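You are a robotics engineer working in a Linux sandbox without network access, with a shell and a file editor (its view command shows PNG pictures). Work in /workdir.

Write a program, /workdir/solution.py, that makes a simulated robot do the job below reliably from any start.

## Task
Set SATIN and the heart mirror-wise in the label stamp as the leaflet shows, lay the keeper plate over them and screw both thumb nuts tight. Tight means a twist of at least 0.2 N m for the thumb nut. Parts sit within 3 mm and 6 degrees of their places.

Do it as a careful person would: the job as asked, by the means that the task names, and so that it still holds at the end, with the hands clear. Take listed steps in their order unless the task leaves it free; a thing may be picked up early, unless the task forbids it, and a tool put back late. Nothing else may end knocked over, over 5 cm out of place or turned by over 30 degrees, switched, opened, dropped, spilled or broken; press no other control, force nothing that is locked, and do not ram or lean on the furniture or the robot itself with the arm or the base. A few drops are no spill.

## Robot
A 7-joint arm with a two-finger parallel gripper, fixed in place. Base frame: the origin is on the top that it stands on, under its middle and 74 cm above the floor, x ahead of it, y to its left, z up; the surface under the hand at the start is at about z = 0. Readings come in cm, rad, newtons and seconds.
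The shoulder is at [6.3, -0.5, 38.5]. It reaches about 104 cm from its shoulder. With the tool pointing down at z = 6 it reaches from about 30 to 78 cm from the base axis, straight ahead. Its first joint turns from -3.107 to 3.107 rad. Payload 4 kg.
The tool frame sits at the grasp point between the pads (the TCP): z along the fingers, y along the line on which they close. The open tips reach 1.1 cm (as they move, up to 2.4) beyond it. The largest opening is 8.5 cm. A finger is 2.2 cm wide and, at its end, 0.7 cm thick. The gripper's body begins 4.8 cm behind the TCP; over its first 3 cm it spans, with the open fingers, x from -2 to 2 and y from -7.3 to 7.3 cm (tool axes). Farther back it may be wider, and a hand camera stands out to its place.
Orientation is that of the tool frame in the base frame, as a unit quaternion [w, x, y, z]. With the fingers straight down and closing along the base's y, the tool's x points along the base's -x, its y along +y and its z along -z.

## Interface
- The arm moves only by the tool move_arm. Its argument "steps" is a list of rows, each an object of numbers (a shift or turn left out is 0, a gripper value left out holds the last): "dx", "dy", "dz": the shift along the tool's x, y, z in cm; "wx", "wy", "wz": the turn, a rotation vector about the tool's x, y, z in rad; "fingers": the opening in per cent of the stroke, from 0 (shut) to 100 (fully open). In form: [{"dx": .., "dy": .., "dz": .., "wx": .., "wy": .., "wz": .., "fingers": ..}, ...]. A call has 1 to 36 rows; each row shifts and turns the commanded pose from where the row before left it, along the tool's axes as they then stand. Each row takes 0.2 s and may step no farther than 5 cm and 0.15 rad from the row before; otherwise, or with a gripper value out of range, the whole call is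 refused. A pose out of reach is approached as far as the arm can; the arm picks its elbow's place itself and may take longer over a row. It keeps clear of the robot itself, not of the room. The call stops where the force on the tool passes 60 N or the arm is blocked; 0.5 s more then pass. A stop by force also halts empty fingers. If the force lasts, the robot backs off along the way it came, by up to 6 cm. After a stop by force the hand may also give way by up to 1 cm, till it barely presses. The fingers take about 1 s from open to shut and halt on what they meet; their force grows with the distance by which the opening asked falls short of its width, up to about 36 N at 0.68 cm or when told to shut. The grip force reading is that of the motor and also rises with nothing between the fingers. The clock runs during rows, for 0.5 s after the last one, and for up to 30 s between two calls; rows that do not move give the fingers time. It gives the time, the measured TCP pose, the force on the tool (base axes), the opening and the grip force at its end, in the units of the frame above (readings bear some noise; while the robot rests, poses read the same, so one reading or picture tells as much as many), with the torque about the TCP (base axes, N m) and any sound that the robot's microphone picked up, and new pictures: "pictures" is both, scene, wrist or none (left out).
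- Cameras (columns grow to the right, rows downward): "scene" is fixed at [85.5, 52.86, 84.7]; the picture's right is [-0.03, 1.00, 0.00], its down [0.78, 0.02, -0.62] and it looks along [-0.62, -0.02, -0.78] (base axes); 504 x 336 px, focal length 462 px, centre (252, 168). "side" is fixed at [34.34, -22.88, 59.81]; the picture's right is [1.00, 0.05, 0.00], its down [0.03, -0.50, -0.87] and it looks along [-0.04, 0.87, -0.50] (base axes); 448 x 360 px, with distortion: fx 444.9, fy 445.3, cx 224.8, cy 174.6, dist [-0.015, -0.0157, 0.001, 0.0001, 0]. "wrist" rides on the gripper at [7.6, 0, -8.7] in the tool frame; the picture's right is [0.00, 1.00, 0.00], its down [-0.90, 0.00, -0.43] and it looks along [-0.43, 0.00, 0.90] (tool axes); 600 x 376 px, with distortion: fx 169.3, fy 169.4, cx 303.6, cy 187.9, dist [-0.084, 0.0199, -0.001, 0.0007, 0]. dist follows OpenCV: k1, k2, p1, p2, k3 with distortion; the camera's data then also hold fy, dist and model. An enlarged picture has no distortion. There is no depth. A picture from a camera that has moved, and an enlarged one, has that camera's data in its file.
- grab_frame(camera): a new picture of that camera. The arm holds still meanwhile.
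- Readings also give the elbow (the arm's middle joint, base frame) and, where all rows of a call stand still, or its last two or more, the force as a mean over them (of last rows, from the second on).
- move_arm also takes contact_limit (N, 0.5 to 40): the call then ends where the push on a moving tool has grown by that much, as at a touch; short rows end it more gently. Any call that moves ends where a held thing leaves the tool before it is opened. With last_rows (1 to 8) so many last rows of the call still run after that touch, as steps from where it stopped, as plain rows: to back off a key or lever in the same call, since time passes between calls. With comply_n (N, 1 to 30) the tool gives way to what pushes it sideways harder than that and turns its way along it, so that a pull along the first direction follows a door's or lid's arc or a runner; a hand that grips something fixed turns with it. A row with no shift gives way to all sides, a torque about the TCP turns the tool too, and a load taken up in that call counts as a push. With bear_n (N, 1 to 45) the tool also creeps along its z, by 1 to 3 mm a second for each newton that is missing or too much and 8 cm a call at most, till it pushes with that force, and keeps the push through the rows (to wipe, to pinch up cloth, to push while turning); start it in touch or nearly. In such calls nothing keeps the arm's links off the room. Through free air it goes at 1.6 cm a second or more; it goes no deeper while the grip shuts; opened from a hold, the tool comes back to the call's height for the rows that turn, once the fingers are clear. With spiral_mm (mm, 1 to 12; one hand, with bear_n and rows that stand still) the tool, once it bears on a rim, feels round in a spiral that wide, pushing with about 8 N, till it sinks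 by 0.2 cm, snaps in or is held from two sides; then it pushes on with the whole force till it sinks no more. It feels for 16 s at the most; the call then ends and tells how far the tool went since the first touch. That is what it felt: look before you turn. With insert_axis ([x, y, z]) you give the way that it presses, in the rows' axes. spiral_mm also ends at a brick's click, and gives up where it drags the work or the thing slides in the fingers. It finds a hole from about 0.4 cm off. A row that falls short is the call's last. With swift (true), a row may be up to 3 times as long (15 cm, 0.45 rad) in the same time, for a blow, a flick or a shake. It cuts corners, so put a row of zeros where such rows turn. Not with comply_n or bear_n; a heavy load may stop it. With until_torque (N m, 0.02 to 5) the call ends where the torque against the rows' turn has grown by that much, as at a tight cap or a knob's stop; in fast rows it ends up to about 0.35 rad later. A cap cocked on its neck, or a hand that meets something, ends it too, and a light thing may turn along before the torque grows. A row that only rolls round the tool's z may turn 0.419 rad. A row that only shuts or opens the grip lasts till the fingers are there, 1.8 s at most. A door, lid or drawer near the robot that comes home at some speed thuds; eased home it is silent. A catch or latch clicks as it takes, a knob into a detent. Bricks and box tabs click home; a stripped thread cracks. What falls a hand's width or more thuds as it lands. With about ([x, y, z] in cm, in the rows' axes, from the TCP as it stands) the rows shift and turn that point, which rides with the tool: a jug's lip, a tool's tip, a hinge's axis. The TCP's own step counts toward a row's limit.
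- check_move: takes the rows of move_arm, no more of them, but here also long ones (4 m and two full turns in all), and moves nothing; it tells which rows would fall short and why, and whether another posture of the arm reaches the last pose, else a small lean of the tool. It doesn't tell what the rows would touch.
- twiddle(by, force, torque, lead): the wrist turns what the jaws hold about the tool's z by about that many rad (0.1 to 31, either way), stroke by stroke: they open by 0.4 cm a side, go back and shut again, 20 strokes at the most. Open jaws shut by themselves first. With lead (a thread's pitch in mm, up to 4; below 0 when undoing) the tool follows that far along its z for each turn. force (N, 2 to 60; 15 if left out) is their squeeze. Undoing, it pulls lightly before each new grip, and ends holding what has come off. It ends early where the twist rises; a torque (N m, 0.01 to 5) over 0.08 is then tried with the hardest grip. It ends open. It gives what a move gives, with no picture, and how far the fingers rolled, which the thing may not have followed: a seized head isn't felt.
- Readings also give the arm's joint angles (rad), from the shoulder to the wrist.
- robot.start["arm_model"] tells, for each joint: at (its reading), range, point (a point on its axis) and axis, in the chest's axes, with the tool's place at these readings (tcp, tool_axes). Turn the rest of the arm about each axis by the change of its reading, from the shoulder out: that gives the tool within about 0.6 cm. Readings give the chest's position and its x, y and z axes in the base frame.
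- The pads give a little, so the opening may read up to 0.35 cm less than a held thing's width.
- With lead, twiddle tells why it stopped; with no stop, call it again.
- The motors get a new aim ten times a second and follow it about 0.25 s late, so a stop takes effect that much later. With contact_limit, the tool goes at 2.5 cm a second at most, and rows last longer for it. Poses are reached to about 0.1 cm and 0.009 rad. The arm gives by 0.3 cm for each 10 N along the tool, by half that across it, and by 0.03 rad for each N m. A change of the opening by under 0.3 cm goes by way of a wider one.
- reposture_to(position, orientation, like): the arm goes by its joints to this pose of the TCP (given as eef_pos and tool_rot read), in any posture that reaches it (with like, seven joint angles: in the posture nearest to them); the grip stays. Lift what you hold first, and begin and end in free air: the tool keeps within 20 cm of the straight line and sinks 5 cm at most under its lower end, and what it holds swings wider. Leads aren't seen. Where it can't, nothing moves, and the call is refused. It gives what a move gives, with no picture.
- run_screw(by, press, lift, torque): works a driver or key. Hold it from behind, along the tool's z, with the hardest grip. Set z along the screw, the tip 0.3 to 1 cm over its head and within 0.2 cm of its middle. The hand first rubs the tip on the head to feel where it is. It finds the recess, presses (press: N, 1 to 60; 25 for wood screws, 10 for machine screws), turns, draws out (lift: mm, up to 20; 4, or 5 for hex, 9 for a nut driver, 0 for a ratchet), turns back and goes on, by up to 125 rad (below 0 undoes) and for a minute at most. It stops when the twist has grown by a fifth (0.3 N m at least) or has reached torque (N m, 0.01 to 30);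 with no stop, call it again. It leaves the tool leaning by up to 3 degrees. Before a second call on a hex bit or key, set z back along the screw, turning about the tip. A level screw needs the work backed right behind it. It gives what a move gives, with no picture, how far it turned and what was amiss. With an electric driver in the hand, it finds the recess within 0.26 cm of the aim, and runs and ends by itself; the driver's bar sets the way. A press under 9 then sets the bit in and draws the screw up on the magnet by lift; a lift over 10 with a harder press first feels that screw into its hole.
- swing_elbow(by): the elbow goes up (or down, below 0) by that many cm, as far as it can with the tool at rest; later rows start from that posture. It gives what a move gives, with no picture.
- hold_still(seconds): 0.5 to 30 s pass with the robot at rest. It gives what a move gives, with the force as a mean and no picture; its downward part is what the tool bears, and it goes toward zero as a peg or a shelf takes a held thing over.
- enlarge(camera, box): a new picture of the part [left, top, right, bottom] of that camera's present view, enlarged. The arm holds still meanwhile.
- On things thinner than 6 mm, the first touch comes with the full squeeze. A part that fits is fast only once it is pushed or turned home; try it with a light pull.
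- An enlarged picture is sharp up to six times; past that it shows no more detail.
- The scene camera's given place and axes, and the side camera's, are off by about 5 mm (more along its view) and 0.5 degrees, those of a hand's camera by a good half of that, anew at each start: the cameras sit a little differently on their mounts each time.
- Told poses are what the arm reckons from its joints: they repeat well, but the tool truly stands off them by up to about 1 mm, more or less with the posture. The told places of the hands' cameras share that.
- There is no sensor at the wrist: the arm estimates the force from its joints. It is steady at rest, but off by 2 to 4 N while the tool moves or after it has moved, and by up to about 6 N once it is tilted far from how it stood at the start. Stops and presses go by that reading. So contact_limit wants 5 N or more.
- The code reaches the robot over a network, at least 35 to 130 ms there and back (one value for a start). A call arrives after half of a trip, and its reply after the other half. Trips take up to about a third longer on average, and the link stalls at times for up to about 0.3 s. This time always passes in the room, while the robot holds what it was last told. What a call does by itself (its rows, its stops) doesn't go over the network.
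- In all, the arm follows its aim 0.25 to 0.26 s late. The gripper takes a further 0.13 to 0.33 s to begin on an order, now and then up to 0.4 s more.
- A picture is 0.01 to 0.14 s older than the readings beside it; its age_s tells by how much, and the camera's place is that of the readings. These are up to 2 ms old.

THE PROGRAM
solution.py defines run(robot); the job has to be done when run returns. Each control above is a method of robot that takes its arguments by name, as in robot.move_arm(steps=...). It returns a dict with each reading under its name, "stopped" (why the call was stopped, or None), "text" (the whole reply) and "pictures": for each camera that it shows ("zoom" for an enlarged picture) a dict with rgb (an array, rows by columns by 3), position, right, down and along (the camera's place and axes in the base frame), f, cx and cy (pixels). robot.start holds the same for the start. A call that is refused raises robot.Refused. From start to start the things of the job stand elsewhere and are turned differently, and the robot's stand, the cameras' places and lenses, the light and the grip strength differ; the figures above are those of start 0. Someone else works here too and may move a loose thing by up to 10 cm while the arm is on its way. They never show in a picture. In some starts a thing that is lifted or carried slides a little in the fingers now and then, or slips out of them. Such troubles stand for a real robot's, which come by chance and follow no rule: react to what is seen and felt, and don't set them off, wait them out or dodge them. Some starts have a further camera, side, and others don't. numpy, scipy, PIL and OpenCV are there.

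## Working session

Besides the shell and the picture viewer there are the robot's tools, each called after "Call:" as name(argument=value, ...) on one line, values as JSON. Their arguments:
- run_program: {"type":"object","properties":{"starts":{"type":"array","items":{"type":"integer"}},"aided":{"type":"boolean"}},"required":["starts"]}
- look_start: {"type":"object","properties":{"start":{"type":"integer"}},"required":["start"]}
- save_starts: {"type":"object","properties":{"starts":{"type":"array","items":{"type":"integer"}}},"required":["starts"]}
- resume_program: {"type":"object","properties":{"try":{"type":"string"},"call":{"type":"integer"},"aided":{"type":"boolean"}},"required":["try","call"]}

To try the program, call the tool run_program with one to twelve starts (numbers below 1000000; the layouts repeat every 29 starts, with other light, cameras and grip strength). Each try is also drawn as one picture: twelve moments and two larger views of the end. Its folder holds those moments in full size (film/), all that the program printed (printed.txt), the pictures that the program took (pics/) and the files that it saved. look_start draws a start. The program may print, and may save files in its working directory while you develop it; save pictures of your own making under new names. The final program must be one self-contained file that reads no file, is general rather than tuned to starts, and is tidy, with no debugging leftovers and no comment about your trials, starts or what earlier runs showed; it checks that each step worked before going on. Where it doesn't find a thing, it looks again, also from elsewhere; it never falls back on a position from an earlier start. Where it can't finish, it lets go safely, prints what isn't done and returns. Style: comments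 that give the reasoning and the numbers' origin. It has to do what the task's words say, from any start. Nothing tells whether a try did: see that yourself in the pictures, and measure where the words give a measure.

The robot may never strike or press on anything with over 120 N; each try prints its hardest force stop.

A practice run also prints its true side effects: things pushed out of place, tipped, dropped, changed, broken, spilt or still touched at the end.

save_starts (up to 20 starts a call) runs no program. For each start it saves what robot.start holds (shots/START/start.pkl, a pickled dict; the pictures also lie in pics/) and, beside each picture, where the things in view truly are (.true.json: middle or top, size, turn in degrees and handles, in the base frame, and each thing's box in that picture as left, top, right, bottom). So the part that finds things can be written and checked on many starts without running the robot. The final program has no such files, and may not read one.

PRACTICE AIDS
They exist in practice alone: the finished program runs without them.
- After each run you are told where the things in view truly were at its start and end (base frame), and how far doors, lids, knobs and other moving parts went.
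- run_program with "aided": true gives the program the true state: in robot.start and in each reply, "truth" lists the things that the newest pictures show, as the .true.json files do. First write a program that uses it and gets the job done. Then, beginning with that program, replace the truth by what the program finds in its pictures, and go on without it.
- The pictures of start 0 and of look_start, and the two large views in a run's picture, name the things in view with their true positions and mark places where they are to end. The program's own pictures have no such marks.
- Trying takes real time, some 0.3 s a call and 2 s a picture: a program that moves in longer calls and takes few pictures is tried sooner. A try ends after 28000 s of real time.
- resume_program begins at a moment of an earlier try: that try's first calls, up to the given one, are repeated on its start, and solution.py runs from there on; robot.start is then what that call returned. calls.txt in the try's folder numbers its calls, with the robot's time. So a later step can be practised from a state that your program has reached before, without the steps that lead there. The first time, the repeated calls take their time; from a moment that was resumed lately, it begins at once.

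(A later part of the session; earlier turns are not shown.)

```bash
cd /workdir; cat src/0_head.py src/a_geometry.py src/c_fit.py
```

```text
import itertools

import cv2
import numpy as np
from scipy.spatial.transform import Rotation

# ---------------------------------------------------------------- geometry
# A pose is a 4 x 4 matrix in the base frame; lengths are in cm, angles in rad.

X, Y, Z = np.eye(3)


def vec(*numbers):
    return np.array(numbers, float)


def unit(v):
    return v / max(np.linalg.norm(v), 1e-9)


def rot(rotation_vector):
    return cv2.Rodrigues(np.asarray(rotation_vector, float))[0]


def rotvec(R):
    return Rotation.from_matrix(R).as_rotvec()


def pose(R=None, p=(0, 0, 0)):
    T = np.eye(4)
    if R is not None:
        T[:3, :3] = R
    T[:3, 3] = p
    return T


def shift(x=0.0, y=0.0, z=0.0):
    return pose(p=(x, y, z))


def turn(rotation_vector):
    return pose(rot(rotation_vector))


def flat(x, y, z, yaw):
    """The pose of something that stands level."""
    return pose(rot(Z * yaw), (x, y, z))


def inv(T):
    return pose(T[:3, :3].T, -T[:3, :3].T @ T[:3, 3])


def apply(T, points):
    return np.asarray(points, float) @ T[:3, :3].T + T[:3, 3]


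def nudge(T, twist):
    """T shifted by twist[:3] and turned by twist[3:], both in its own axes."""
    return T @ pose(rot(twist[3:]), twist[:3])


def twist_between(A, B):
    """The twist for which nudge(A, twist) is B."""
    D = inv(A) @ B
    return np.r_[D[:3, 3], rotvec(D[:3, :3])]


def gap(A, B):
    return float(np.linalg.norm(A[:3, 3] - B[:3, 3]))


def angle(a, b):
    return float(np.arccos(np.clip(unit(a) @ unit(b), -1, 1)))


def swing(a, b):
    """The smallest rotation that takes direction a to direction b."""
    axis = np.cross(a, b)
    if np.linalg.norm(axis) < 1e-9:
        axis = np.cross(a, X if abs(unit(a)[0]) < 0.9 else Y)
    return rot(unit(axis) * angle(a, b))


def wrap(a):
    return (a + np.pi) % (2 * np.pi) - np.pi


def yaw_of(T):
    return float(np.arctan2(T[1, 0], T[0, 0]))


def box(centre, half):
    """A solid box: its pose and its half sizes."""
    return pose(p=centre), vec(*half)


def moved_boxes(T, boxes):
    return [(T @ B, half) for B, half in boxes]


def corners(solid):
    B, half = solid
    return apply(B, np.array(list(itertools.product((-1, 1), repeat=3))) * half)


def hidden_by(boxes, points, eye):
    """Which points have one of the boxes between them and the eye."""
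    hidden = np.zeros(len(points), bool)
    for B, half in boxes:
        start = (points - B[:3, 3]) @ B[:3, :3]
        way = (eye - B[:3, 3]) @ B[:3, :3] - start
        way[np.abs(way) < 1e-9] = 1e-9
        a, b = (-half - start) / way, (half - start) / way
        enter, leave = np.minimum(a, b).max(1), np.maximum(a, b).min(1)
        hidden |= (leave > np.maximum(enter, 0)) & (enter < 1)
    return hidden


def distance_to(boxes, points):
    """Each point's distance from the nearest box, below 0 inside one."""
    nearest = np.full(len(points), np.inf)
    for B, half in boxes:
        q = np.abs((points - B[:3, 3]) @ B[:3, :3]) - half
        d = np.linalg.norm(np.maximum(q, 0), axis=1) + np.minimum(q.max(1), 0)
        nearest = np.minimum(nearest, d)
    return nearest


# ---------------------------------------------------------------- edge fitting
# Steel and brass go from white to nearly black with the angle of view, so parts
# are placed by their edges, whichever side of an edge is the brighter one.

class Shape:
    """A part's edges as points with tangents, and the solids that may hide them."""

    def __init__(self, spacing):
        self.spacing = spacing
        self.points, self.tangents = np.zeros((0, 3)), np.zeros((0, 3))
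        self.boxes, self.posts = [], []

    def _add(self, points, tangents):
        self.points = np.vstack([self.points, points])
        self.tangents = np.vstack([self.tangents, tangents])

    def line(self, a, b, spacing=None):
        a, b = vec(*a), vec(*b)
        n = max(2, round(np.linalg.norm(b - a) / (spacing or self.spacing)))
        share = (np.arange(n)[:, None] + 1) / (n + 1)
        self._add(a + share * (b - a), np.tile(unit(b - a), (n, 1)))

    def rectangle(self, hx, hy, z, spacing=None):
        ring = [(hx, hy, z), (-hx, hy, z), (-hx, -hy, z), (hx, -hy, z)]
        for i in range(4):
            self.line(ring[i - 1], ring[i], spacing)

    def circle(self, x, radius, z, n):
        a = (np.arange(n) + 0.5) * 2 * np.pi / n
        c, s, zero = np.cos(a), np.sin(a), np.zeros(n)
        self._add(np.c_[x + radius * c, radius * s, z + zero], np.c_[-s, c, zero])

    def cuboid(self, hx, hy, z0, z1, spacing=None, solid=True):
        self.rectangle(hx, hy, z0, spacing)
        self.rectangle(hx, hy, z1, spacing)
        for sx, sy in itertools.product((-1, 1), repeat=2):
            self.line((sx * hx, sy * hy, z0), (sx * hx, sy * hy, z1), spacing)
        if solid:
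            self.boxes.append(box((0, 0, (z0 + z1) / 2), (hx, hy, (z1 - z0) / 2)))

    def edges(self, eye):
        """The points, their tangents and which of them show, for an eye in the part's frame."""
        points, tangents = [self.points], [self.tangents]
        solids = [(B, half - 0.004) for B, half in self.boxes]
        for x, radius, z0, z1 in self.posts:
            toward = eye[:2] - (x, 0)
            facing = np.arctan2(toward[1], toward[0])
            # A round post's outline is where the line of sight grazes it.
            graze = np.arccos(min(1.0, radius / max(np.linalg.norm(toward), 1e-6)))
            for a in (facing - graze, facing + graze):
                z = np.linspace(z0, z1, 10)[1:-1]
                points.append(np.c_[x + radius * np.cos(a) + 0 * z, radius * np.sin(a) + 0 * z, z])
                tangents.append(np.tile(Z, (len(z), 1)))
            for k in range(3):  # three crossed slabs stand in for its round body
                solids.append((flat(x, 0, (z0 + z1) / 2, facing + (k + 0.5) * np.pi / 3),
                               vec(0.85 * radius, 0.49 * radius, (z1 - z0) / 2 - 0.004)))
        points, tangents = np.vstack(points), np.vstack(tangents)
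        return points, tangents, ~hidden_by(solids, points, eye)


class View:
    """A picture with its camera's pose and the boxes that stand in its way."""

    def __init__(self, picture, camera, screens=()):
        self.rgb = np.ascontiguousarray(picture["rgb"])
        self.f, self.cx, self.cy = picture["f"], picture["cx"] - 0.5, picture["cy"] - 0.5
        self.dist = picture.get("dist")
        self.camera, self.screens = camera, list(screens)
        self.height, self.width = self.rgb.shape[:2]
        # The square root lifts the edges of dark faces to those of bright ones.
        self.tone = cv2.GaussianBlur(16 * np.sqrt(self.rgb.astype(np.float32)), (0, 0), 0.8)

    @property
    def eye(self):
        return self.camera[:3, 3]

    def project(self, points):
        """Pixels of points, and whether they lie in the picture."""
        local = apply(inv(self.camera), points)
        xy = local[..., :2] / np.maximum(local[..., 2:], 1e-3)
        ahead = local[..., 2] > 1
        if self.dist is not None:
            xy, ahead = distort(xy, self.dist), ahead & ((xy ** 2).sum(-1) < 5)
        u = xy * self.f + (self.cx, self.cy)
        inside = (u > 2).all(-1) & (u[..., 0] < self.width - 3) & (u[..., 1] < self.height - 3)
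        return u, inside & ahead

    def rays(self, pixels):
        xy = (np.asarray(pixels, float).reshape(-1, 2) - (self.cx, self.cy)) / self.f
        if self.dist is not None:
            xy = cv2.undistortPoints(xy[:, None], np.eye(3), np.asarray(self.dist, float))[:, 0]
        d = np.c_[xy, np.ones(len(xy))] @ self.camera[:3, :3].T
        return d / np.linalg.norm(d, axis=1)[:, None]

    def on_plane(self, pixels, z):
        d = self.rays(pixels)
        return self.eye + d * ((z - self.eye[2]) / np.minimum(d[:, 2], -1e-3))[:, None]

    def sees(self, points):
        return self.project(points)[1] & ~hidden_by(self.screens, points, self.eye)

    def scale(self, point):
        """Pixels per cm at that point."""
        return self.f / max(apply(inv(self.camera), point)[2], 1.0)

    def plan(self, T, xs, ys):
        """The picture laid on the x-y plane of pose T, and where that plane is in sight."""
        gx, gy = np.meshgrid(xs, ys)
        points = apply(T, np.stack([gx, gy, 0 * gx], -1))
        seen = self.sees(points.reshape(-1, 3)).reshape(gx.shape)
        return sample(self.rgb, self.project(points)[0]).astype(np.float32), seen


def distort(xy, dist):
    k1, k2, p1, p2, k3 = dist
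    x, y = xy[..., 0], xy[..., 1]
    r2 = np.minimum(x * x + y * y, 25)
    radial = 1 + r2 * (k1 + r2 * (k2 + r2 * k3))
    return np.stack([x * radial + 2 * p1 * x * y + p2 * (r2 + 2 * x * x),
                     y * radial + 2 * p2 * x * y + p1 * (r2 + 2 * y * y)], -1)


def sample(image, pixels):
    """The image's values at a two-dimensional array of pixel positions."""
    return cv2.remap(image, np.clip(pixels, -9, 9999).astype(np.float32), None,
                     cv2.INTER_LINEAR, borderMode=cv2.BORDER_REPLICATE)


def outline(shape, T, view, screens=()):
    """The shape's edges that show in a view: their indices, points, pixels and normals."""
    points, tangents, shown = shape.edges(apply(inv(T), view.eye))
    points, tangents = apply(T, points), tangents @ T[:3, :3].T
    u, inside = view.project(points)
    along = view.project(points + 0.01 * tangents)[0] - u
    length = np.linalg.norm(along, axis=1)
    # An edge seen nearly end on has no clear direction in the picture.
    shown &= inside & (length > 0.0025 * view.scale(T[:3, 3]))
    index = np.flatnonzero(shown)
    index = index[~hidden_by(view.screens + list(screens), points[index], view.eye)]
    normals = np.c_[-along[index, 1], along[index, 0]] / length[index, None]
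    return index, points[index], u[index], normals


def edge_profiles(view, u, normals, reach):
    """The strength of edges across each normal, from -reach to reach pixels."""
    steps = np.arange(-reach - 1, reach + 2)[None, :, None]
    line = u[:, None] + steps * normals[:, None]
    side = np.c_[-normals[:, 1], normals[:, 0]][:, None]
    tone = sum(sample(view.tone, line + k * side) for k in (-1.5, 0, 1.5)) / 3
    return np.linalg.norm(tone[:, 2:] - tone[:, :-2], axis=2) / 2


def nearest_edges(view, u, normals, reach):
    """For each point the offset in pixels of the likeliest edge, and a weight from 0 to 1."""
    g = edge_profiles(view, u, normals, reach + 1)
    before, here, after = g[:, :-2], g[:, 1:-1], g[:, 2:]
    offsets = np.arange(-reach, reach + 1)
    # Grain alone gives peaks of up to about 2.5; a plain edge gives 10 and more.
    strength = np.where((here >= before) & (here > after) & (here > 2.5), here, 0)
    best = np.argmax(np.sqrt(strength) * np.exp(-(offsets / reach) ** 2), axis=1)
    a, b, c = (part[np.arange(len(u)), best] for part in (before, here, after))
    fraction = np.clip(0.5 * (a - c) / np.minimum(a - 2 * b + c, -1e-6), -0.5, 0.5)
    return offsets[best] + fraction, np.minimum(strength[np.arange(len(u)), best] / 12, 1)


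def edge_terms(shape, T, view, reach_cm, screens=()):
    """One view's part in a least-squares step: the offsets to close, their weights, and how
    they change with a twist of the part and with a twist of the camera."""
    _, points, u, normals = outline(shape, T, view, screens)
    if len(u) < 6:
        return np.zeros(0), np.zeros(0), np.zeros((0, 6)), np.zeros((0, 6))
    reach = int(np.clip(round(reach_cm * view.scale(T[:3, 3])), 2, 30))
    offset, weight = nearest_edges(view, u, normals, reach)
    weight = weight / (1 + (offset / max(0.35 * reach, 0.7)) ** 2) ** 2
    c = apply(inv(view.camera), points)
    m = view.f / c[:, 2:] * np.c_[normals, -(normals * c[:, :2]).sum(1) / c[:, 2]]
    in_part = m @ view.camera[:3, :3].T @ T[:3, :3]
    by_part = np.c_[in_part, np.cross(apply(inv(T), points), in_part)]
    # Neighbouring points err together, so each counts as good to 1.5 pixels only.
    return offset, weight / 1.5 ** 2, by_part, -np.c_[m, np.cross(c, m)]


def fit(shape, T, views, spread, reaches=(0.2, 0.1, 0.06, 0.04, 0.03), screens=(), prior=None):
    """The pose near T at which the shape's edges lie on the pictures'. spread tells how far it
    may be from prior (else from T), as a twist; reaches how far each round looks, in cm."""
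    prior = T if prior is None else prior
    stiffness = np.diag(1 / np.square(spread))
    for reach in reaches:
        A, b = stiffness.copy(), stiffness @ twist_between(T, prior)
        for view in views:
            offset, weight, J, _ = edge_terms(shape, T, view, reach, screens)
            A += J.T @ (J * weight[:, None])
            b += J.T @ (offset * weight)
        T = nudge(T, np.linalg.solve(A, b))
    return T


def support(shape, T, views, screens=()):
    """The share of the shape's visible edges that the pictures bear out, from 0 to 1."""
    marks = []
    for view in views:
        _, _, u, normals = outline(shape, T, view, screens)
        if len(u) >= 6:
            offset, weight = nearest_edges(view, u, normals, 3)
            marks.append(np.minimum(2 * weight, 1) * np.exp(-(offset / 1.6) ** 2))
    marks = np.concatenate(marks) if marks else []
    return float(np.sum(marks) / max(len(marks), 25))


def snap(shape, T, view, reach_cm, turns=(np.zeros(3),), screens=()):
    """A first, rough fit: T turned by the best of turns and slid across the line of sight."""
    scale = view.scale(T[:3, 3])
    stride = max(1.0, reach_cm * scale / 14)
    grid = np.arange(-reach_cm * scale, reach_cm * scale + 0.1, stride)
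    slides = np.stack(np.meshgrid(grid, grid), -1).reshape(-1, 2)
    tone = cv2.GaussianBlur(view.tone, (0, 0), 0.6 * stride)
    gx, gy = (cv2.Sobel(tone, cv2.CV_32F, *order) * stride / 8 for order in ((1, 0), (0, 1)))
    tensor = np.dstack([(gx * gx).sum(2), (gx * gy).sum(2), (gy * gy).sum(2)])
    best, best_mark = T, -1.0
    for rotation in turns:
        turned = T @ turn(rotation)
        _, _, u, n = outline(shape, turned, view, screens)
        if len(u) < 6:
            continue
        t = sample(tensor, slides[:, None] + u[None])
        across = t[..., 0] * n[:, 0] ** 2 + 2 * t[..., 1] * n[:, 0] * n[:, 1] + t[..., 2] * n[:, 1] ** 2
        total = t[..., 0] + t[..., 2]
        # Count an edge by how well it lines up, and a strong one little more than a weak one.
        marks = ((across / (total + 1e-3)) ** 3 * np.sqrt(total / (total + 150))).mean(1)
        if marks.max() > best_mark:
            best_mark = marks.max()
            slide = view.camera[:3, :2] @ slides[marks.argmax()] / scale
            best = pose(p=slide) @ turned
    return best
```

```bash
cd /workdir; cat src/d_parts.py src/e_seeing.py
```

```text
# ---------------------------------------------------------------- the kit
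# The sizes were measured on enlarged pictures of the kit, taken from several sides.

BOARD_TOP = 1.2                      # the board's top over the table
BOARD_HALF = (36.0, 29.0)            # x runs along the leaflet, y toward it
LEAFLET_FOOT = 8.7                   # board y of the leaflet's lower edge
LEAFLET_RISE = (19.3, 26.5)          # how far back and up it runs from there
LEAFLET_HALF = 21.0

# Holder: origin in the middle of the slot's floor, x along it, the print on the -y side.
BASE_HALF, BASE_THICK = (9.0, 3.5), 1.2
SLOT_HALF, RAIL_HALF, RAIL_TOP = (4.91, 1.25), (5.39, 1.74), 0.82
STUD_X, STUD_RADIUS, STUD_TOP = 6.72, 0.4, 4.15

# Block: origin in the middle of its foot, y toward the top of the glyph.
BLOCK_WIDTH, BLOCK_DEPTH = 1.6, 2.4
SHOULDER, FACE, GLYPH_TOP = 2.0, 2.78, 3.03

# Keeper plate: origin in the middle of its top.
KEEPER_HALF, KEEPER_THICK, WINDOW_HALF = (8.6, 2.3), 0.5, (4.92, 0.87)
REST_HEIGHT = 1.2                    # the two wooden rests that it lies on at first

# Thumb nut: origin in the middle of its underside, which is a narrower collar.
NUT_RADIUS, NUT_HEIGHT, NUT_COLLAR = 1.3, 1.6, 0.45

# The leaflet's order, from the holder's right end to its left.
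WORD = ("S", "A", "T", "I", "N", "heart")
SAME_UPSIDE_DOWN = ("S", "I", "N")


def frame_boxes(outer, inner, z0, z1):
    """The four bars of a rectangular frame."""
    z, h = (z0 + z1) / 2, (z1 - z0) / 2
    bars = []
    for side in (-1, 1):
        bars.append(box((0, side * (outer[1] + inner[1]) / 2, z), (outer[0], (outer[1] - inner[1]) / 2, h)))
        bars.append(box((side * (outer[0] + inner[0]) / 2, 0, z), ((outer[0] - inner[0]) / 2, outer[1], h)))
    return bars


def holder_shape():
    shape = Shape(0.35)
    shape.cuboid(*BASE_HALF, -BASE_THICK, 0, spacing=0.5)
    shape.cuboid(*RAIL_HALF, 0, RAIL_TOP, solid=False)
    shape.cuboid(*SLOT_HALF, 0, RAIL_TOP, solid=False)
    shape.boxes += frame_boxes(RAIL_HALF, SLOT_HALF, 0, RAIL_TOP)
    for x in (-STUD_X, STUD_X):
        shape.posts.append((x, STUD_RADIUS, 0, STUD_TOP - 0.06))
        shape.circle(x, 0.35, STUD_TOP, 12)
    return shape


def block_shape():
    # Its edges are rounded, so they show 0.02 cm inside the full size.
    shape = Shape(0.15)
    shape.cuboid(BLOCK_WIDTH / 2 - 0.02, BLOCK_DEPTH / 2 - 0.02, 0, SHOULDER - 0.01)
    shape.cuboid(0.733, 0.79, SHOULDER - 0.01, FACE)
    return shape


def keeper_shape():
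    shape = Shape(0.35)
    shape.cuboid(*KEEPER_HALF, -KEEPER_THICK, 0, solid=False)
    shape.cuboid(*WINDOW_HALF, -KEEPER_THICK, 0, solid=False)
    shape.boxes += frame_boxes(KEEPER_HALF, WINDOW_HALF, -KEEPER_THICK, 0)
    for x in (-STUD_X, STUD_X):
        shape.circle(x, 0.463, 0, 16)
    return shape


def nut_shape():
    shape = Shape(0.2)
    shape.circle(0, 1.193, NUT_HEIGHT, 48)
    shape.circle(0, 0.423, NUT_HEIGHT, 32)
    shape.circle(0, NUT_RADIUS - 0.02, NUT_COLLAR, 36)
    shape.posts.append((0, NUT_RADIUS - 0.02, NUT_COLLAR, NUT_HEIGHT - 0.1))
    return shape


class Kind:
    """What all parts of one sort share: edges to fit, solids to keep clear of, a middle."""

    def __init__(self, name, shape, solids, rest):
        self.name, self.shape, self.solids = name, shape, solids
        self.rest = rest  # the origin's height over what the part stands on
        self.hull = np.vstack([corners(solid) for solid in solids])
        self.middle = (self.hull.min(0) + self.hull.max(0)) / 2


HOLDER = Kind("type holder", holder_shape(), [
    box((0, 0, -BASE_THICK / 2), (*BASE_HALF, BASE_THICK / 2)),
    box((0, 0, RAIL_TOP / 2), (*RAIL_HALF, RAIL_TOP / 2)),
    box((-STUD_X, 0, STUD_TOP / 2), (STUD_RADIUS, STUD_RADIUS, STUD_TOP / 2)),
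    box((STUD_X, 0, STUD_TOP / 2), (STUD_RADIUS, STUD_RADIUS, STUD_TOP / 2))], BASE_THICK)
BLOCK = Kind("block", block_shape(), [
    box((0, 0, SHOULDER / 2), (BLOCK_WIDTH / 2, BLOCK_DEPTH / 2, SHOULDER / 2)),
    box((0, 0, (SHOULDER + GLYPH_TOP) / 2), (0.74, 0.8, (GLYPH_TOP - SHOULDER) / 2))], 0.0)
KEEPER = Kind("keeper plate", keeper_shape(), [
    box((0, 0, -KEEPER_THICK / 2), (*KEEPER_HALF, KEEPER_THICK / 2))], KEEPER_THICK)
NUT = Kind("thumb nut", nut_shape(), [
    (flat(0, 0, NUT_HEIGHT / 2, k * np.pi / 4), vec(NUT_RADIUS, 0.54, NUT_HEIGHT / 2))
    for k in range(4)], 0.0)


class Part:
    """One thing on the bench, as last seen."""

    def __init__(self, kind, T):
        self.kind, self.pose = kind, T
        self.glyph = None  # a block's letter, once it is read
        self.seat = None   # its pose in the holder, once it is built in

    def __str__(self):
        return f"{self.glyph} block" if self.glyph else self.kind.name

    @property
    def middle(self):
        return apply(self.pose, self.kind.middle)

    @property
    def upright(self):
        return self.pose[2, 2] > np.cos(0.2)

    @property
    def solids(self):
        return moved_boxes(self.pose, self.kind.solids)


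GLYPH_STEP = 0.025
GLYPH_XS = np.arange(-0.6, 0.601, GLYPH_STEP)
GLYPH_YS = np.arange(-0.675, 0.676, GLYPH_STEP)


def glyph_masks():
    """The glyphs as they stand on the blocks, that is mirrored, in strokes 0.235 cm wide."""
    hook = [(-.33, .37), (-.2, .47), (0, .515), (.2, .47), (.33, .37), (.365, .25), (.3, .12), (.17, .03)]
    strokes = {
        "S": [hook + [(-x, -y) for x, y in reversed(hook)]],
        "A": [[(-.425, -.51), (0, .51), (.425, -.51)], [(-.29, -.2), (.29, -.2)]],
        "T": [[(-.425, .52), (.425, .52)], [(0, .52), (0, -.51)]],
        "I": [[(0, .51), (0, -.51)]],
        "N": [[(-.39, .51), (-.39, -.51), (.39, .51), (.39, -.51)]],
    }
    t = np.linspace(0, 2 * np.pi, 60)
    heart = np.c_[0.55 * np.sin(t) ** 3,
                  0.095 + 0.04 * (13 * np.cos(t) - 5 * np.cos(2 * t) - 2 * np.cos(3 * t) - np.cos(4 * t))]
    fine = 8  # drawn larger and shrunk, for soft rims

    def pixels(points):
        cells = (np.array(points) - (GLYPH_XS[0], GLYPH_YS[0])) / GLYPH_STEP + 0.5
        return np.round(cells * fine).astype(np.int32)

    masks = {}
    for name in WORD:
        canvas = np.zeros((len(GLYPH_YS) * fine, len(GLYPH_XS) * fine), np.uint8)
        if name == "heart":
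            cv2.fillPoly(canvas, [pixels(heart)], 255)
        else:
            cv2.polylines(canvas, [pixels(s) for s in strokes[name]], False, 255,
                          round(0.235 / GLYPH_STEP * fine))
        masks[name] = cv2.resize(canvas, (len(GLYPH_XS), len(GLYPH_YS)),
                                 interpolation=cv2.INTER_AREA).astype(np.float32) / 255
    return masks


GLYPHS = glyph_masks()
HALF_TURN = turn(Z * np.pi)


def leaflet_boxes(board):
    """The leaflet as a thick slab behind its printed face."""
    back, up = LEAFLET_RISE
    slope = np.arctan2(up, back)
    face = pose(rot(X * slope), (0, LEAFLET_FOOT + back / 2, up / 2))
    return [(board @ face @ shift(z=-3), vec(LEAFLET_HALF, np.hypot(back, up) / 2, 3))]


def on_board(board, point, margin=0.0):
    """Whether a point lies over the board, by at least that margin."""
    local = apply(inv(board), point)
    return np.all(np.abs(local[..., :2]) < vec(*BOARD_HALF) - margin, axis=-1)


# ---------------------------------------------------------------- finding things in pictures

def warmth(rgb):
    """Red less blue over their sum: about -0.05 on the board, 0.27 on wood, 0.5 and more on brass."""
    return (rgb[..., 0] - rgb[..., 2]) / (rgb[..., 0] + rgb[..., 2] + 12)


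def brass_mask(rgb):
    rgb = cv2.GaussianBlur(rgb.astype(np.float32), (0, 0), 0.8)
    # Brass is yellow: unlike wood and red cloth it has far more green than blue too.
    yellow = (rgb[..., 1] - rgb[..., 2]) / (rgb[..., 1] + rgb[..., 2] + 12)
    return ((yellow > 0.33) & (warmth(rgb) > 0.38) & (rgb[..., 1] > 0.5 * rgb[..., 0])).astype(np.uint8)


def find_board(views):
    """The board's pose and a mark up to 1. Wood lies beside it and before it, but not behind."""
    xs, ys = np.arange(-70.0, 160), np.arange(-100.0, 150)
    total, count = 0, 0
    for view in views:
        rgb, seen = view.plan(shift(z=BOARD_TOP), xs, ys)
        green = (rgb[..., 1] - rgb[..., 0]) / (rgb[..., 1] + rgb[..., 0] + 12)
        wood = np.clip((warmth(rgb) - 0.1) / 0.08, -1, 1)
        total = total + np.dstack([wood, np.clip(green / 0.03, -1, 1)]) * seen[..., None]
        count = count + seen
    looks = (total / np.maximum(count, 1)[..., None]).astype(np.float32)
    r = np.arange(-52.0, 53)
    gx, gy = np.meshgrid(r, r)
    best = (-1.0, None)
    for yaw in np.radians(np.arange(0, 360, 2.0)):
        x, y = np.cos(yaw) * gx + np.sin(yaw) * gy, np.cos(yaw) * gy - np.sin(yaw) * gx
        out = np.maximum(np.abs(x) - BOARD_HALF[0], -y - BOARD_HALF[1])
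        rim = np.clip(out, -1, 1) * (np.abs(out) < 4) * (y < 22)
        inner = (out < -1) & (y < LEAFLET_FOOT - 2)
        kernel = np.dstack([0.75 * rim / np.abs(rim).sum(), 0.25 * inner / inner.sum()])
        marks = cv2.matchTemplate(looks, kernel.astype(np.float32), cv2.TM_CCORR)
        _, mark, _, (column, row) = cv2.minMaxLoc(marks)
        if mark > best[0]:
            best = (mark, flat(xs[column] + r[-1], ys[row] + r[-1], BOARD_TOP, yaw))
    return best[1], best[0]


def fit_board(board, views):
    shape = Shape(1.0)
    hx, hy = BOARD_HALF
    shape.line((-hx, -hy, 0), (hx, -hy, 0))
    for x in (-hx, hx):
        shape.line((x, -hy, 0), (x, LEAFLET_FOOT, 0))
    return fit(shape, board, views, (3, 3, 1e-3, 1e-4, 1e-4, 0.05), (2, 1.5, 1, 0.6, 0.4))


def edge_field(view, T, xs, ys):
    """The direction of edges on a plane, as cosine and sine of twice their normal's angle,
    fading out where there is no edge; and where the plane is seen."""
    fine = [np.arange(2 * len(s)) * (s[1] - s[0]) / 2 + s[0] - (s[1] - s[0]) / 4 for s in (xs, ys)]
    rgb, seen = view.plan(T, *fine)
    tone = cv2.GaussianBlur(16 * np.sqrt(rgb), (0, 0), 1.0)
    gx, gy = cv2.Sobel(tone, cv2.CV_32F, 1, 0) / 8, cv2.Sobel(tone, cv2.CV_32F, 0, 1) / 8
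    xx, xy, yy = (gx * gx).sum(2), (gx * gy).sum(2), (gy * gy).sum(2)
    seen = cv2.erode(seen.astype(np.uint8), np.ones((7, 7), np.uint8)).astype(np.float32)
    field = np.dstack([xx - yy, 2 * xy]) * (seen / (xx + yy + 20))[..., None]
    return (cv2.resize(a, (len(xs), len(ys)), interpolation=cv2.INTER_AREA) for a in (field, seen))


def edge_kernel(points, tangents, yaw, step):
    """What edge_field would hold around a part with these edges."""
    R = rot(Z * yaw)
    points, tangents = points @ R.T, tangents @ R.T
    half = int(np.linalg.norm(points[:, :2], axis=1).max() / step) + 2
    kernel = np.zeros((2 * half + 1, 2 * half + 1, 2), np.float32)
    column, row = (np.round(points[:, :2] / step).astype(int) + half).T
    twice = 2 * np.arctan2(tangents[:, 1], tangents[:, 0])
    np.add.at(kernel, (row, column), -np.c_[np.cos(twice), np.sin(twice)] / len(points))
    return kernel


def correlate(field, kernel):
    half = len(kernel) // 2
    padded = cv2.copyMakeBorder(field, half, half, half, half, cv2.BORDER_CONSTANT)
    return cv2.matchTemplate(padded, kernel, cv2.TM_CCORR)


def peaks(marks, apart, least, most):
    """The best cells of a map, each at least so many cells from the others."""
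    marks, found = marks.copy(), []
    while len(found) < most:
        _, mark, _, (column, row) = cv2.minMaxLoc(marks)
        if mark < least:
            break
        found.append((mark, row, column))
        cv2.circle(marks, (column, row), int(apart), -1, -1)
    return found


def search_grid(board, step):
    """Where parts can be: on the board or up to 12 cm off it, but not behind the leaflet."""
    return (np.arange(-BOARD_HALF[0] - 12, BOARD_HALF[0] + 12, step),
            np.arange(-BOARD_HALF[1] - 12, LEAFLET_FOOT + 12, step))


def spot_plates(kind, views, board):
    """Likely poses of the holder or the keeper plate, the best first."""
    step = 0.25
    xs, ys = search_grid(board, step)
    points, tangents, shown = kind.shape.edges(vec(0, 0, 1e3))
    # Only level edges near the part's top face stay in place on one plane from all sides.
    keep = shown & (np.abs(tangents[:, 2]) < 0.1) & (points[:, 2] > -0.1) & (points[:, 2] < 1)
    found = []
    levels = [BASE_THICK] if kind is HOLDER else [REST_HEIGHT + KEEPER_THICK, KEEPER_THICK]
    for level in levels:
        plane = board @ shift(z=level + points[keep, 2].mean())
        fields, seens = zip(*(edge_field(view, plane, xs, ys) for view in views))
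        field = sum(fields) / np.maximum(sum(seens), 1)[..., None]
        yaws = np.radians(np.arange(0, 180, 3.0))
        marks = np.array([correlate(field, edge_kernel(points[keep], tangents[keep], yaw, step))
                          for yaw in yaws])
        for mark, row, column in peaks(marks.max(0), 4 / step, 0.15, 3):
            yaw = yaws[marks[:, row, column].argmax()]
            found.append((mark, board @ flat(xs[column], ys[row], level, yaw)))
    return sorted(found, key=lambda item: -item[0])


def merge(found, apart):
    """Of marked poses that lie together, only the best."""
    kept = []
    for mark, T in sorted(found, key=lambda item: -item[0]):
        if all(gap(T, other) > apart for _, other in kept):
            kept.append((mark, T))
    return kept


def spot_nuts(views, board):
    """Likely poses of thumb nuts, the best first: a rim with a bore in its middle."""
    step = 0.1
    xs, ys = search_grid(board, step)
    kernels = []
    for radius in (0.42, 1.25):
        ring = Shape(1)
        ring.circle(0, radius, 0, 90)
        kernels.append(edge_kernel(ring.points, ring.tangents, 0, step))
    found = []
    for view in views:
        field, _ = edge_field(view, board @ shift(z=NUT_HEIGHT), xs, ys)
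        bore, rim = (np.maximum(correlate(field, kernel), 0) for kernel in kernels)
        for mark, row, column in peaks(np.sqrt(bore * rim), 2 / step, 0.25, 4):
            found.append((mark, board @ shift(xs[column], ys[row])))
    return merge(found, 1.8)


def spot_blocks(views, board):
    """Likely places of blocks, the best first: patches of brass of about a block's size."""
    step = 0.1
    xs, ys = search_grid(board, step)
    found = []
    for view in views:
        rgb, seen = view.plan(board @ shift(z=1.2), xs, ys)
        brass = (brass_mask(rgb) * seen).astype(np.float32)
        share = cv2.GaussianBlur(brass, (0, 0), 0.8 / step)
        # A block stands alone; a wide yellow area is something else.
        marks = share - 1.5 * cv2.GaussianBlur(brass, (0, 0), 3 / step)
        for mark, row, column in peaks(marks, 2.6 / step, 0.1, 10):
            T = board @ shift(xs[column], ys[row])
            steep = -unit(T[:3, 3] - view.eye)[2]  # a view from above places it best
            found.append((min(mark, 0.3) * steep, T))
    return merge(found, 2.4)


def read_glyph(T, view):
    """The glyph on a block at pose T: its name, the pose with y toward its top, and a mark up to 1."""
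    best = (None, T, -1.0)
    for turned in (T, T @ HALF_TURN):
        rgb, seen = view.plan(turned @ shift(z=GLYPH_TOP), GLYPH_XS, GLYPH_YS)
        eye = apply(inv(turned), view.eye) - Z * GLYPH_TOP
        if seen.mean() < 0.95 or unit(eye)[2] < 0.5:
            break
        patch = np.sqrt(rgb[..., 0] + rgb[..., 1])
        # From the side, the raised glyph also shows its walls, on the side toward the eye.
        wall = eye[:2] / eye[2] * (GLYPH_TOP - FACE) / GLYPH_STEP
        for name, mask in GLYPHS.items():
            walls = [cv2.warpAffine(mask, np.c_[np.eye(2), k * wall], mask.shape[::-1]) for k in (0.5, 1)]
            drawn = cv2.GaussianBlur(np.maximum(mask, 0.55 * np.max(walls, 0)), (0, 0), 1)
            mark = float(cv2.matchTemplate(patch, drawn[2:-2, 2:-2], cv2.TM_CCOEFF_NORMED).max())
            if mark > best[2]:
                best = (name, turned, mark)
    return best


def brass_patch(view, point):
    """The outline, in pixels, of the brass nearest to a point, or None."""
    scale = view.scale(point)
    mask = cv2.morphologyEx(brass_mask(view.rgb), cv2.MORPH_OPEN, np.ones((3, 3), np.uint8))
    # Seen from above, the dark face cuts the brass in two; a block is at most 3.7 cm across.
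    density = cv2.GaussianBlur(mask.astype(np.float32), (0, 0), 0.9 * scale)
    spots = peaks(density, 2.6 * scale, 0.12, 5)
    if not spots:
        return None
    wanted = view.project(point)[0]
    _, row, column = min(spots, key=lambda s: np.hypot(s[2] - wanted[0], s[1] - wanted[1]))
    pixels = np.argwhere(mask)[:, ::-1]
    centre = vec(column, row)
    for _ in range(3):
        hull = cv2.convexHull(pixels[np.linalg.norm(pixels - centre, axis=1) < 2.15 * scale])[:, 0]
        centre = (hull.min(0) + hull.max(0)) / 2
    return hull.astype(float)


# How far a part that stands level may be from a guess: free in the plane, little out of it.
LEVEL = vec(0.5, 0.5, 0.04, 0.004, 0.004, 0.2)
LOOSE = vec(0.5, 0.5, 0.5, 0.2, 0.2, 0.2)


def fit_upright_block(view, point, floors):
    """A block that stands near the point on one of the floors: its pose, glyph and support."""
    hull = brass_patch(view, point)
    best = (None, None, 0.0)
    for floor in floors if hull is not None else ():
        x, y, _ = view.on_plane((hull.min(0) + hull.max(0)) / 2, floor + 1.4)[0]
        for yaws in np.radians(np.arange(0, 180, 7.5)).reshape(4, -1):
            T = snap(BLOCK.shape, flat(x, y, floor, 0), view, 0.6, [Z * yaw for yaw in yaws])
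            T = fit(BLOCK.shape, T, [view], LEVEL, prior=flat(*T[:2, 3], floor, yaw_of(T)))
            glyph, T, match = read_glyph(T, view)
            mark = support(BLOCK.shape, T, [view])
            if match > 0.7 and mark > best[2]:
                best = (T, glyph, mark)
    return best


def crossing(views, pixels):
    """The point nearest to the lines of sight through these pixels."""
    A, b = np.zeros((3, 3)), np.zeros(3)
    for view, pixel in zip(views, pixels):
        d = view.rays(pixel)[0]
        across = np.eye(3) - np.outer(d, d)
        A, b = A + across, b + across @ view.eye
    return np.linalg.solve(A + 1e-9 * np.eye(3), b)


def fit_any_block(views, point):
    """A block's pose however it lies, and its support: the attitudes whose outlines match the
    brass in all views are tried against the edges."""
    hulls = [brass_patch(view, point) for view in views]
    if any(hull is None for hull in hulls):
        return None, 0.0
    centre = crossing(views, [(hull.min(0) + hull.max(0)) / 2 for hull in hulls])
    attitudes = Rotation.random(6000, random_state=0).as_matrix()
    vertices = np.vstack([corners(solid) for solid in BLOCK.shape.boxes]) - Z * 1.3
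    turned = np.einsum("aij,vj->avi", attitudes, vertices)
    a = np.arange(24) * np.pi / 12
    directions = np.c_[np.cos(a), np.sin(a)]
    misses, slides = [], []
    for view, hull in zip(views, hulls):
        scale = view.scale(centre)
        u = view.project(centre + turned)[0]
        misses.append(((hull @ directions.T).max(0) - (u @ directions.T).max(1)) / scale)
        slides.append((view.project(centre + np.eye(3))[0] - view.project(centre)[0]) @ directions.T / scale)
    misses, slides = np.hstack(misses), np.hstack(slides)
    shifts = misses @ np.linalg.pinv(slides, rcond=0.05)
    order = np.argsort(np.abs(misses - shifts @ slides).mean(1))
    best, tried = (None, 0.0), []
    for i in order[:400]:
        R = attitudes[i]
        if len(tried) == 30 or any(R[:, 2] @ Q[:, 2] > 0.97 and abs(R[:, 0] @ Q[:, 0]) > 0.97 for Q in tried):
            continue
        tried.append(R)
        T = pose(R, centre + shifts[i]) @ shift(z=-1.3)
        for reaches in ((0.35, 0.3, 0.2, 0.15), (0.1, 0.06, 0.04)):
            T = fit(BLOCK.shape, T, views, LOOSE, reaches)
        mark = support(BLOCK.shape, T, views)
        if mark > best[1]:
            best = (T, mark)
    return best


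def fit_level(kind, guess, view, reach, screens=(), spread=LEVEL):
    """A part that lies level near the guess: its pose and support."""
    turns = [Z * 0] if kind is NUT else [Z * a for a in np.linspace(-0.06, 0.06, 5)]
    T = guess
    for slide in (reach, 0.3):
        T = snap(kind.shape, T, view, slide, turns, screens)
        # The slide was across the line of sight; follow that line back to the part's level.
        ray = T[:3, 3] - view.eye
        T = pose(p=ray * (guess[2, 3] - T[2, 3]) / ray[2]) @ T
    T = fit(kind.shape, T, [view], spread, (0.25, 0.15, 0.1, 0.06, 0.05), screens)
    return T, support(kind.shape, T, [view], screens)


def print_contrast(T, view):
    """How much busier the middle of the holder's -y side is than its ends; None if it doesn't show."""
    side = T @ shift(0, -BASE_HALF[1], -BASE_THICK / 2) @ turn(X * np.pi / 2)
    if unit(apply(inv(side), view.eye))[2] < 0.2:
        return None
    xs = np.arange(-7, 7, 0.04)
    rgb, seen = view.plan(side, xs, np.arange(-0.3, 0.31, 0.1))
    if seen.mean() < 0.9:
        return None
    tone = np.log(rgb.sum(2) + 30)
    ripple = np.abs(cv2.blur(tone, (3, 3)) - cv2.blur(tone, (21, 3))).mean(0)
    return float(ripple[np.abs(xs) < 3].mean() / (ripple[np.abs(xs) > 4.2].mean() + 0.004))


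def calibrate(mount, holder, views, tools, tilted):
    """The wrist camera's true mount and the holder's pose, from views of it from several sides."""
    # The camera is off by about 3 mm and 0.3 degrees; the holder's height is known from the board's.
    give = (0.15, 0.04) if tilted else (0.08, 0.003)
    spread = np.r_[[0.3] * 3, [0.006] * 3, 2, 2, give[0], give[1], give[1], 0.2]
    stiffness = np.diag(1 / spread ** 2)
    seen = [fit_level(HOLDER, holder, view, 1.5, spread=LOOSE)[0] for view in views]
    mount0, holder0 = mount, holder
    for _ in range(6):
        A = stiffness.copy()
        b = stiffness @ np.r_[twist_between(mount, mount0), twist_between(holder, holder0)]
        for view, tool, T in zip(views, tools, seen):
            # Each view fixes the holder relative to the camera, the better the more edges it has.
            _, weight, J, _ = edge_terms(HOLDER.shape, T, view, 0.05)
            sure = J.T @ (J * weight[:, None]) + 1e-6 * np.eye(6)
            sure = np.linalg.inv(np.linalg.inv(sure) + np.diag(np.r_[[0.025] * 3, [0.002] * 3] ** 2))
            relative = inv(view.camera) @ T

            def miss(step):
                return twist_between(tool @ nudge(mount, step[:6]) @ relative, nudge(holder, step[6:]))

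            now = miss(np.zeros(12))
            J = np.array([(miss(1e-4 * e) - now) / 1e-4 for e in np.eye(12)]).T
            A, b = A + J.T @ sure @ J, b - J.T @ sure @ now
        step = np.linalg.solve(A, b)
        mount, holder = nudge(mount, step[:6]), nudge(holder, step[6:])
    return mount, holder


def clutter_near(point, views, board, screens):
    """Points on top of whatever lies on the table beside the board near the point (a tray, say):
    where no view shows wood. Its rim is as high as the board, things on it up to 3 cm."""
    step = 0.2
    r = np.arange(-6, 6.01, step)
    xs, ys = point[0] + r, point[1] + r
    gx, gy = np.meshgrid(xs, ys)
    cells = np.stack([gx, gy, 0 * gx + BOARD_TOP], -1)
    wood, other = np.zeros(gx.shape, bool), np.zeros(gx.shape, bool)
    for view in views:
        rgb, seen = view.plan(shift(z=BOARD_TOP), xs, ys)
        seen &= ~hidden_by(screens, cells.reshape(-1, 3), view.eye).reshape(gx.shape)
        woody = (warmth(rgb) > 0.14) & (rgb[..., 1] > 0.6 * rgb[..., 0])
        wood, other = wood | (seen & woody), other | (seen & ~woody)
    taken = (other & ~wood & ~on_board(board, cells, -0.3)).astype(np.uint8)
    taken = cv2.morphologyEx(taken, cv2.MORPH_OPEN, np.ones((2, 2), np.uint8))
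    cells[cv2.distanceTransform(taken, cv2.DIST_L2, 3) * step > 1.6, 2] = 3.0
    return cells[taken > 0]
```

```bash
cd /workdir; cat dev/lib.py dev/tr.py dev/base0.py; cat solution.py | head -80
```

```text
import pickle,sys,glob,time
sys.path.insert(0,'/workdir/dev')
for _f in sorted(glob.glob('/workdir/src/*.py')): exec(compile(open(_f).read(),_f,'exec'))
np.set_printoptions(precision=3,suppress=True,linewidth=200)
def told(s):
    R=np.array([s['right'],s['down'],s['along']]).T;U,_,V=np.linalg.svd(R);return pose(U@V,s['position'])
def draw(shape,T,v,z=1.0,im=None,col=(0,0,255),screens=()):
    if im is None: im=cv2.resize(v.rgb[:,:,::-1],None,fx=z,fy=z,interpolation=cv2.INTER_CUBIC)
    if T is not None:
        for u in outline(shape,T,v,screens)[2]: cv2.circle(im,tuple(np.round((u+.5)*z-.5).astype(int)),1,col,-1)
    return im
def sheet(ims,cols,out='/workdir/dev/a.png',z=1):
    H=max(i.shape[0] for i in ims);W=max(i.shape[1] for i in ims);rows=(len(ims)+cols-1)//cols;c=np.zeros((rows*H,cols*W,3),np.uint8)
    for k,i in enumerate(ims): c[k//cols*H:k//cols*H+i.shape[0],k%cols*W:k%cols*W+i.shape[1]]=i
    cv2.imwrite(out,cv2.resize(c,None,fx=z,fy=z,interpolation=cv2.INTER_AREA))
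import json,glob,numpy as np
def truth(i):
    T={}
    nuts=[]
    for f in sorted(glob.glob(f'/workdir/shots/{i}/pics/*.true.json')):
        for t in json.load(open(f))['things']:
            if t['name']=='thumb nut':
                if not any(np.allclose(n['centre'],t['centre']) for n in nuts): nuts.append(t)
            else: T[t['name']]=t
    for k,n in enumerate(nuts): T[f'nut{k}']=n
    return T
if __name__=='__main__':
  for i in range(40):
    T=truth(i)
    s=''
    for n in ['type holder','keeper plate']+[f'letter {c} block' for c in 'satin']+['heart block','nut0','nut1']:
        if n in T:
            c=T[n]['centre']; s+=f"{n.replace('letter ','')[:2]}:{np.hypot(c[0],c[1]):.0f}/{np.degrees(np.arctan2(c[1],c[0])):.0f}/{T[n]['yaw']:.0f} "
        else: s+='-- '
    print(i,s,set(t.get('foot_top_z',[None])[0] for t in T.values()),[k for k in T if 'block' not in k and 'nut' not in k and k not in('type holder','keeper plate')])
import numpy as np, cv2, pickle, time
from scipy.spatial.transform import Rotation as Rot
def rotv(v): return Rot.from_rotvec(v).as_matrix()
def logm(R): return Rot.from_matrix(R).as_rotvec()
def qmat(q): return Rot.from_quat([q[1],q[2],q[3],q[0]]).as_matrix()
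def matq(R):
    q=Rot.from_matrix(R).as_quat(); return [float(q[3]),float(q[0]),float(q[1]),float(q[2])]
def down(yaw):
    c,s=np.cos(yaw),np.sin(yaw)
    return np.array([[c,s,0],[s,-c,0],[0,0,-1.]])
class Kin:
    def __init__(s,start):
        m=start['arm_model']; C=np.array(start['chest axes']).T; c=np.array(start['chest position'])
        s.q0=np.array(m['at']); s.lo,s.hi=np.array(m['range']).T
        s.P=np.array(m['point'])@C.T+c; s.A=np.array(m['axis'])@C.T; s.A/=np.linalg.norm(s.A,axis=1)[:,None]
        s.p0=C@m['tcp']+c; s.R0=C@np.array(m['tool_axes']).T
    def fk(s,q):
        R=np.eye(3);t=np.zeros(3);P=[];A=[]
        for i in range(7):
            P.append(R@s.P[i]+t);A.append(R@s.A[i])
            E=cv2.Rodrigues(s.A[i]*(q[i]-s.q0[i]))[0]
            t=t+R@(s.P[i]-E@s.P[i]);R=R@E
        return R@s.p0+t,R@s.R0,np.array(P),np.array(A)
    def ik(s,p,R):
        b=np.arctan2(p[1],p[0]-6)
        best=None
        for j7 in (0,2,-2):
            q=np.array([b,0.7,0,1.3,0,1.1,j7])
            for it in range(60):
                pp,RR,P,A=s.fk(q)
                e=np.r_[p-pp,30*logm(R@RR.T)]
                if np.abs(e).max()<0.01: return q
                J=np.vstack([np.cross(A,pp-P).T,30*A.T]);J[:,2]*=0.1
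                d=J.T@np.linalg.solve(J@J.T+4*np.eye(6),e);d[2]*=0.1
                q=np.clip(q+d*min(1,0.4/np.abs(d).max()),s.lo+0.02,s.hi-0.02)
class Arm:
    def __init__(s,robot):
        s.r=robot;s.kin=Kin(robot.start);s.take(robot.start);s.shots=[]
    def take(s,r):
        s.last=r;s.p=np.array(r['eef_pos']);s.R=qmat(r['tool_rot']);s.q=np.array(r['joint angles']);return r
    def move(s,p,R,fingers=None,step=4.,**k):
        p=np.array(p,float);w=logm(s.R.T@R);n=int(max(1,np.ceil(np.linalg.norm(p-s.p)/step),np.ceil(np.linalg.norm(w)/0.14)))
        rows=[]
        for i in range(n):
            d=(s.R@rotv(w*i/n)).T@(p-s.p)/n
            row=dict(zip(['dx','dy','dz','wx','wy','wz'],map(float,np.r_[d,w/n])))
            if fingers is not None: row['fingers']=fingers
            rows.append(row)
        for i in range(0,n,36): s.take(s.r.move_arm(steps=rows[i:i+36],**k))
        return s.last
    def rep(s,p,R):
        q=s.kin.ik(np.array(p),R)
        return s.take(s.r.reposture_to(position=[float(x) for x in p],orientation=matq(R),like=[float(x) for x in q]))
    def err(s,p,R): return np.round(s.p-p,3),np.round(logm(s.R@R.T),4),np.round(s.q,2),s.last['clock'],s.last['stopped']
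    def keep(s,r,cam,tag):
        d=dict(r['pictures'][cam]);d.update(p=s.p,R=s.R,q=s.q,tag=tag,truth=r.get('truth'),width=s.last['grip_width']);s.shots.append(d);return d
    def zoom(s,P,rad,tag):
        c=s.p+s.R@[7.6,0,-8.7];Rc=s.R@np.array([[0,1,0],[-.9027,0,-.4302],[-.4302,0,.9027]]).T
        x=Rc.T@(np.array(P)-c);u=x[:2]/x[2]*169.3+[303.6,187.9];h=max(31.5,rad/x[2]*169.3);w=h*600/376
        box=[int(max(0,u[0]-w)),int(max(0,u[1]-h)),int(min(600,u[0]+w)),int(min(376,u[1]+h))]
        return s.keep(s.r.enlarge(camera='wrist',box=box),'zoom',tag)
    def save(s): pickle.dump(s.shots,open('shots.pkl','wb'))
import numpy as np, cv2, pickle, time
from scipy.spatial.transform import Rotation as Rot
def rotv(v): return Rot.from_rotvec(v).as_matrix()
def logm(R): return Rot.from_matrix(R).as_rotvec()
def qmat(q): return Rot.from_quat([q[1],q[2],q[3],q[0]]).as_matrix()
def matq(R):
    q=Rot.from_matrix(R).as_quat(); return [float(q[3]),float(q[0]),float(q[1]),float(q[2])]
def down(yaw):
    c,s=np.cos(yaw),np.sin(yaw)
    return np.array([[c,s,0],[s,-c,0],[0,0,-1.]])
class Kin:
    def __init__(s,start):
        m=start['arm_model']; C=np.array(start['chest axes']).T; c=np.array(start['chest position'])
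        s.q0=np.array(m['at']); s.lo,s.hi=np.array(m['range']).T
        s.P=np.array(m['point'])@C.T+c; s.A=np.array(m['axis'])@C.T; s.A/=np.linalg.norm(s.A,axis=1)[:,None]
        s.p0=C@m['tcp']+c; s.R0=C@np.array(m['tool_axes']).T
    def fk(s,q):
        R=np.eye(3);t=np.zeros(3);P=[];A=[]
        for i in range(7):
            P.append(R@s.P[i]+t);A.append(R@s.A[i])
            E=cv2.Rodrigues(s.A[i]*(q[i]-s.q0[i]))[0]
            t=t+R@(s.P[i]-E@s.P[i]);R=R@E
        return R@s.p0+t,R@s.R0,np.array(P),np.array(A)
    def ik(s,p,R):
        b=np.arctan2(p[1],p[0]-6)
        best=None
        for j7 in (0,2,-2):
            q=np.array([b,0.7,0,1.3,0,1.1,j7])
            for it in range(60):
                pp,RR,P,A=s.fk(q)
                e=np.r_[p-pp,30*logm(R@RR.T)]
                if np.abs(e).max()<0.01: return q
                J=np.vstack([np.cross(A,pp-P).T,30*A.T]);J[:,2]*=0.1
                d=J.T@np.linalg.solve(J@J.T+4*np.eye(6),e);d[2]*=0.1
                q=np.clip(q+d*min(1,0.4/np.abs(d).max()),s.lo+0.02,s.hi-0.02)
class Arm:
    def __init__(s,robot):
        s.r=robot;s.kin=Kin(robot.start);s.take(robot.start);s.shots=[]
    def take(s,r):
        s.last=r;s.p=np.array(r['eef_pos']);s.R=qmat(r['tool_rot']);s.q=np.array(r['joint angles']);return r
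    def move(s,p,R,fingers=None,step=4.,**k):
        p=np.array(p,float);w=logm(s.R.T@R);n=int(max(1,np.ceil(np.linalg.norm(p-s.p)/step),np.ceil(np.linalg.norm(w)/0.14)))
        rows=[]
        for i in range(n):
            d=(s.R@rotv(w*i/n)).T@(p-s.p)/n
            row=dict(zip(['dx','dy','dz','wx','wy','wz'],map(float,np.r_[d,w/n])))
            if fingers is not None: row['fingers']=fingers
            rows.append(row)
        for i in range(0,n,36): s.take(s.r.move_arm(steps=rows[i:i+36],**k))
        return s.last
    def rep(s,p,R):
        q=s.kin.ik(np.array(p),R)
        return s.take(s.r.reposture_to(position=[float(x) for x in p],orientation=matq(R),like=[float(x) for x in q]))
    def err(s,p,R): return np.round(s.p-p,3),np.round(logm(s.R@R.T),4),np.round(s.q,2),s.last['clock'],s.last['stopped']
    def keep(s,r,cam,tag):
        d=dict(r['pictures'][cam]);d.update(p=s.p,R=s.R,q=s.q,tag=tag,truth=r.get('truth'),width=s.last['grip_width']);s.shots.append(d);return d
    def zoom(s,P,rad,tag):
        c=s.p+s.R@[7.6,0,-8.7];Rc=s.R@np.array([[0,1,0],[-.9027,0,-.4302],[-.4302,0,.9027]]).T
        x=Rc.T@(np.array(P)-c);u=x[:2]/x[2]*169.3+[303.6,187.9];h=max(31.5,rad/x[2]*169.3);w=h*600/376
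        box=[int(max(0,u[0]-w)),int(max(0,u[1]-h)),int(min(600,u[0]+w)),int(min(376,u[1]+h))]
        return s.keep(s.r.enlarge(camera='wrist',box=box),'zoom',tag)
    def save(s): pickle.dump(s.shots,open('shots.pkl','wb'))
def run(robot):
    a=Arm(robot);T={t['name']:t for t in robot.start['truth']}
    h=T['type holder'];c=np.array(h['centre']);y=np.radians(h['yaw']);b=np.arctan2(c[1],c[0]-6)
    rel=(y-b+np.pi/2)%np.pi-np.pi/2;y=b+rel
    p=np.array([c[0],c[1],12.]);R=down(y);a.rep(p,R)
    log=[]
    def go(d,n=1,w=(0,0,0),tag='',**k):
        nonlocal p,R
        d=np.array(d,float);w=np.array(w,float);rows=[]
        for i in range(n):
            rows.append(dict(zip(['dx','dy','dz','wx','wy','wz'],map(float,np.r_[R.T@d/n,R.T@w/n]))));p=p+d/n;R=rotv(w/n)@R
        a.take(robot.move_arm(steps=rows,**k));log.append((tag,d,n,np.round(a.p-p,2),np.round(1000*logm(a.R@R.T),0),a.last['clock'],a.last['force']))
    go([0,0,0])
    for i in range(8): go([0.03,0,0],tag='x')
    for i in range(5): go([0,0.04,0],tag='y')
    for d in (0.37,0.61,1.03,1.57,2.21,3.33,4.47): go([d,0,0],tag='big');go([-d,0,0],tag='back')
    for i in range(4): go([0,0,1.0],2,tag='up');go([0,0,-1.0],2,tag='down')
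    for i in range(2): go([0,0,-0.5],1,tag='lim',contact_limit=8);go([0.03,0,0],1,tag='lim',contact_limit=8);go([0,0,0.5],1,tag='lim',contact_limit=8)
```

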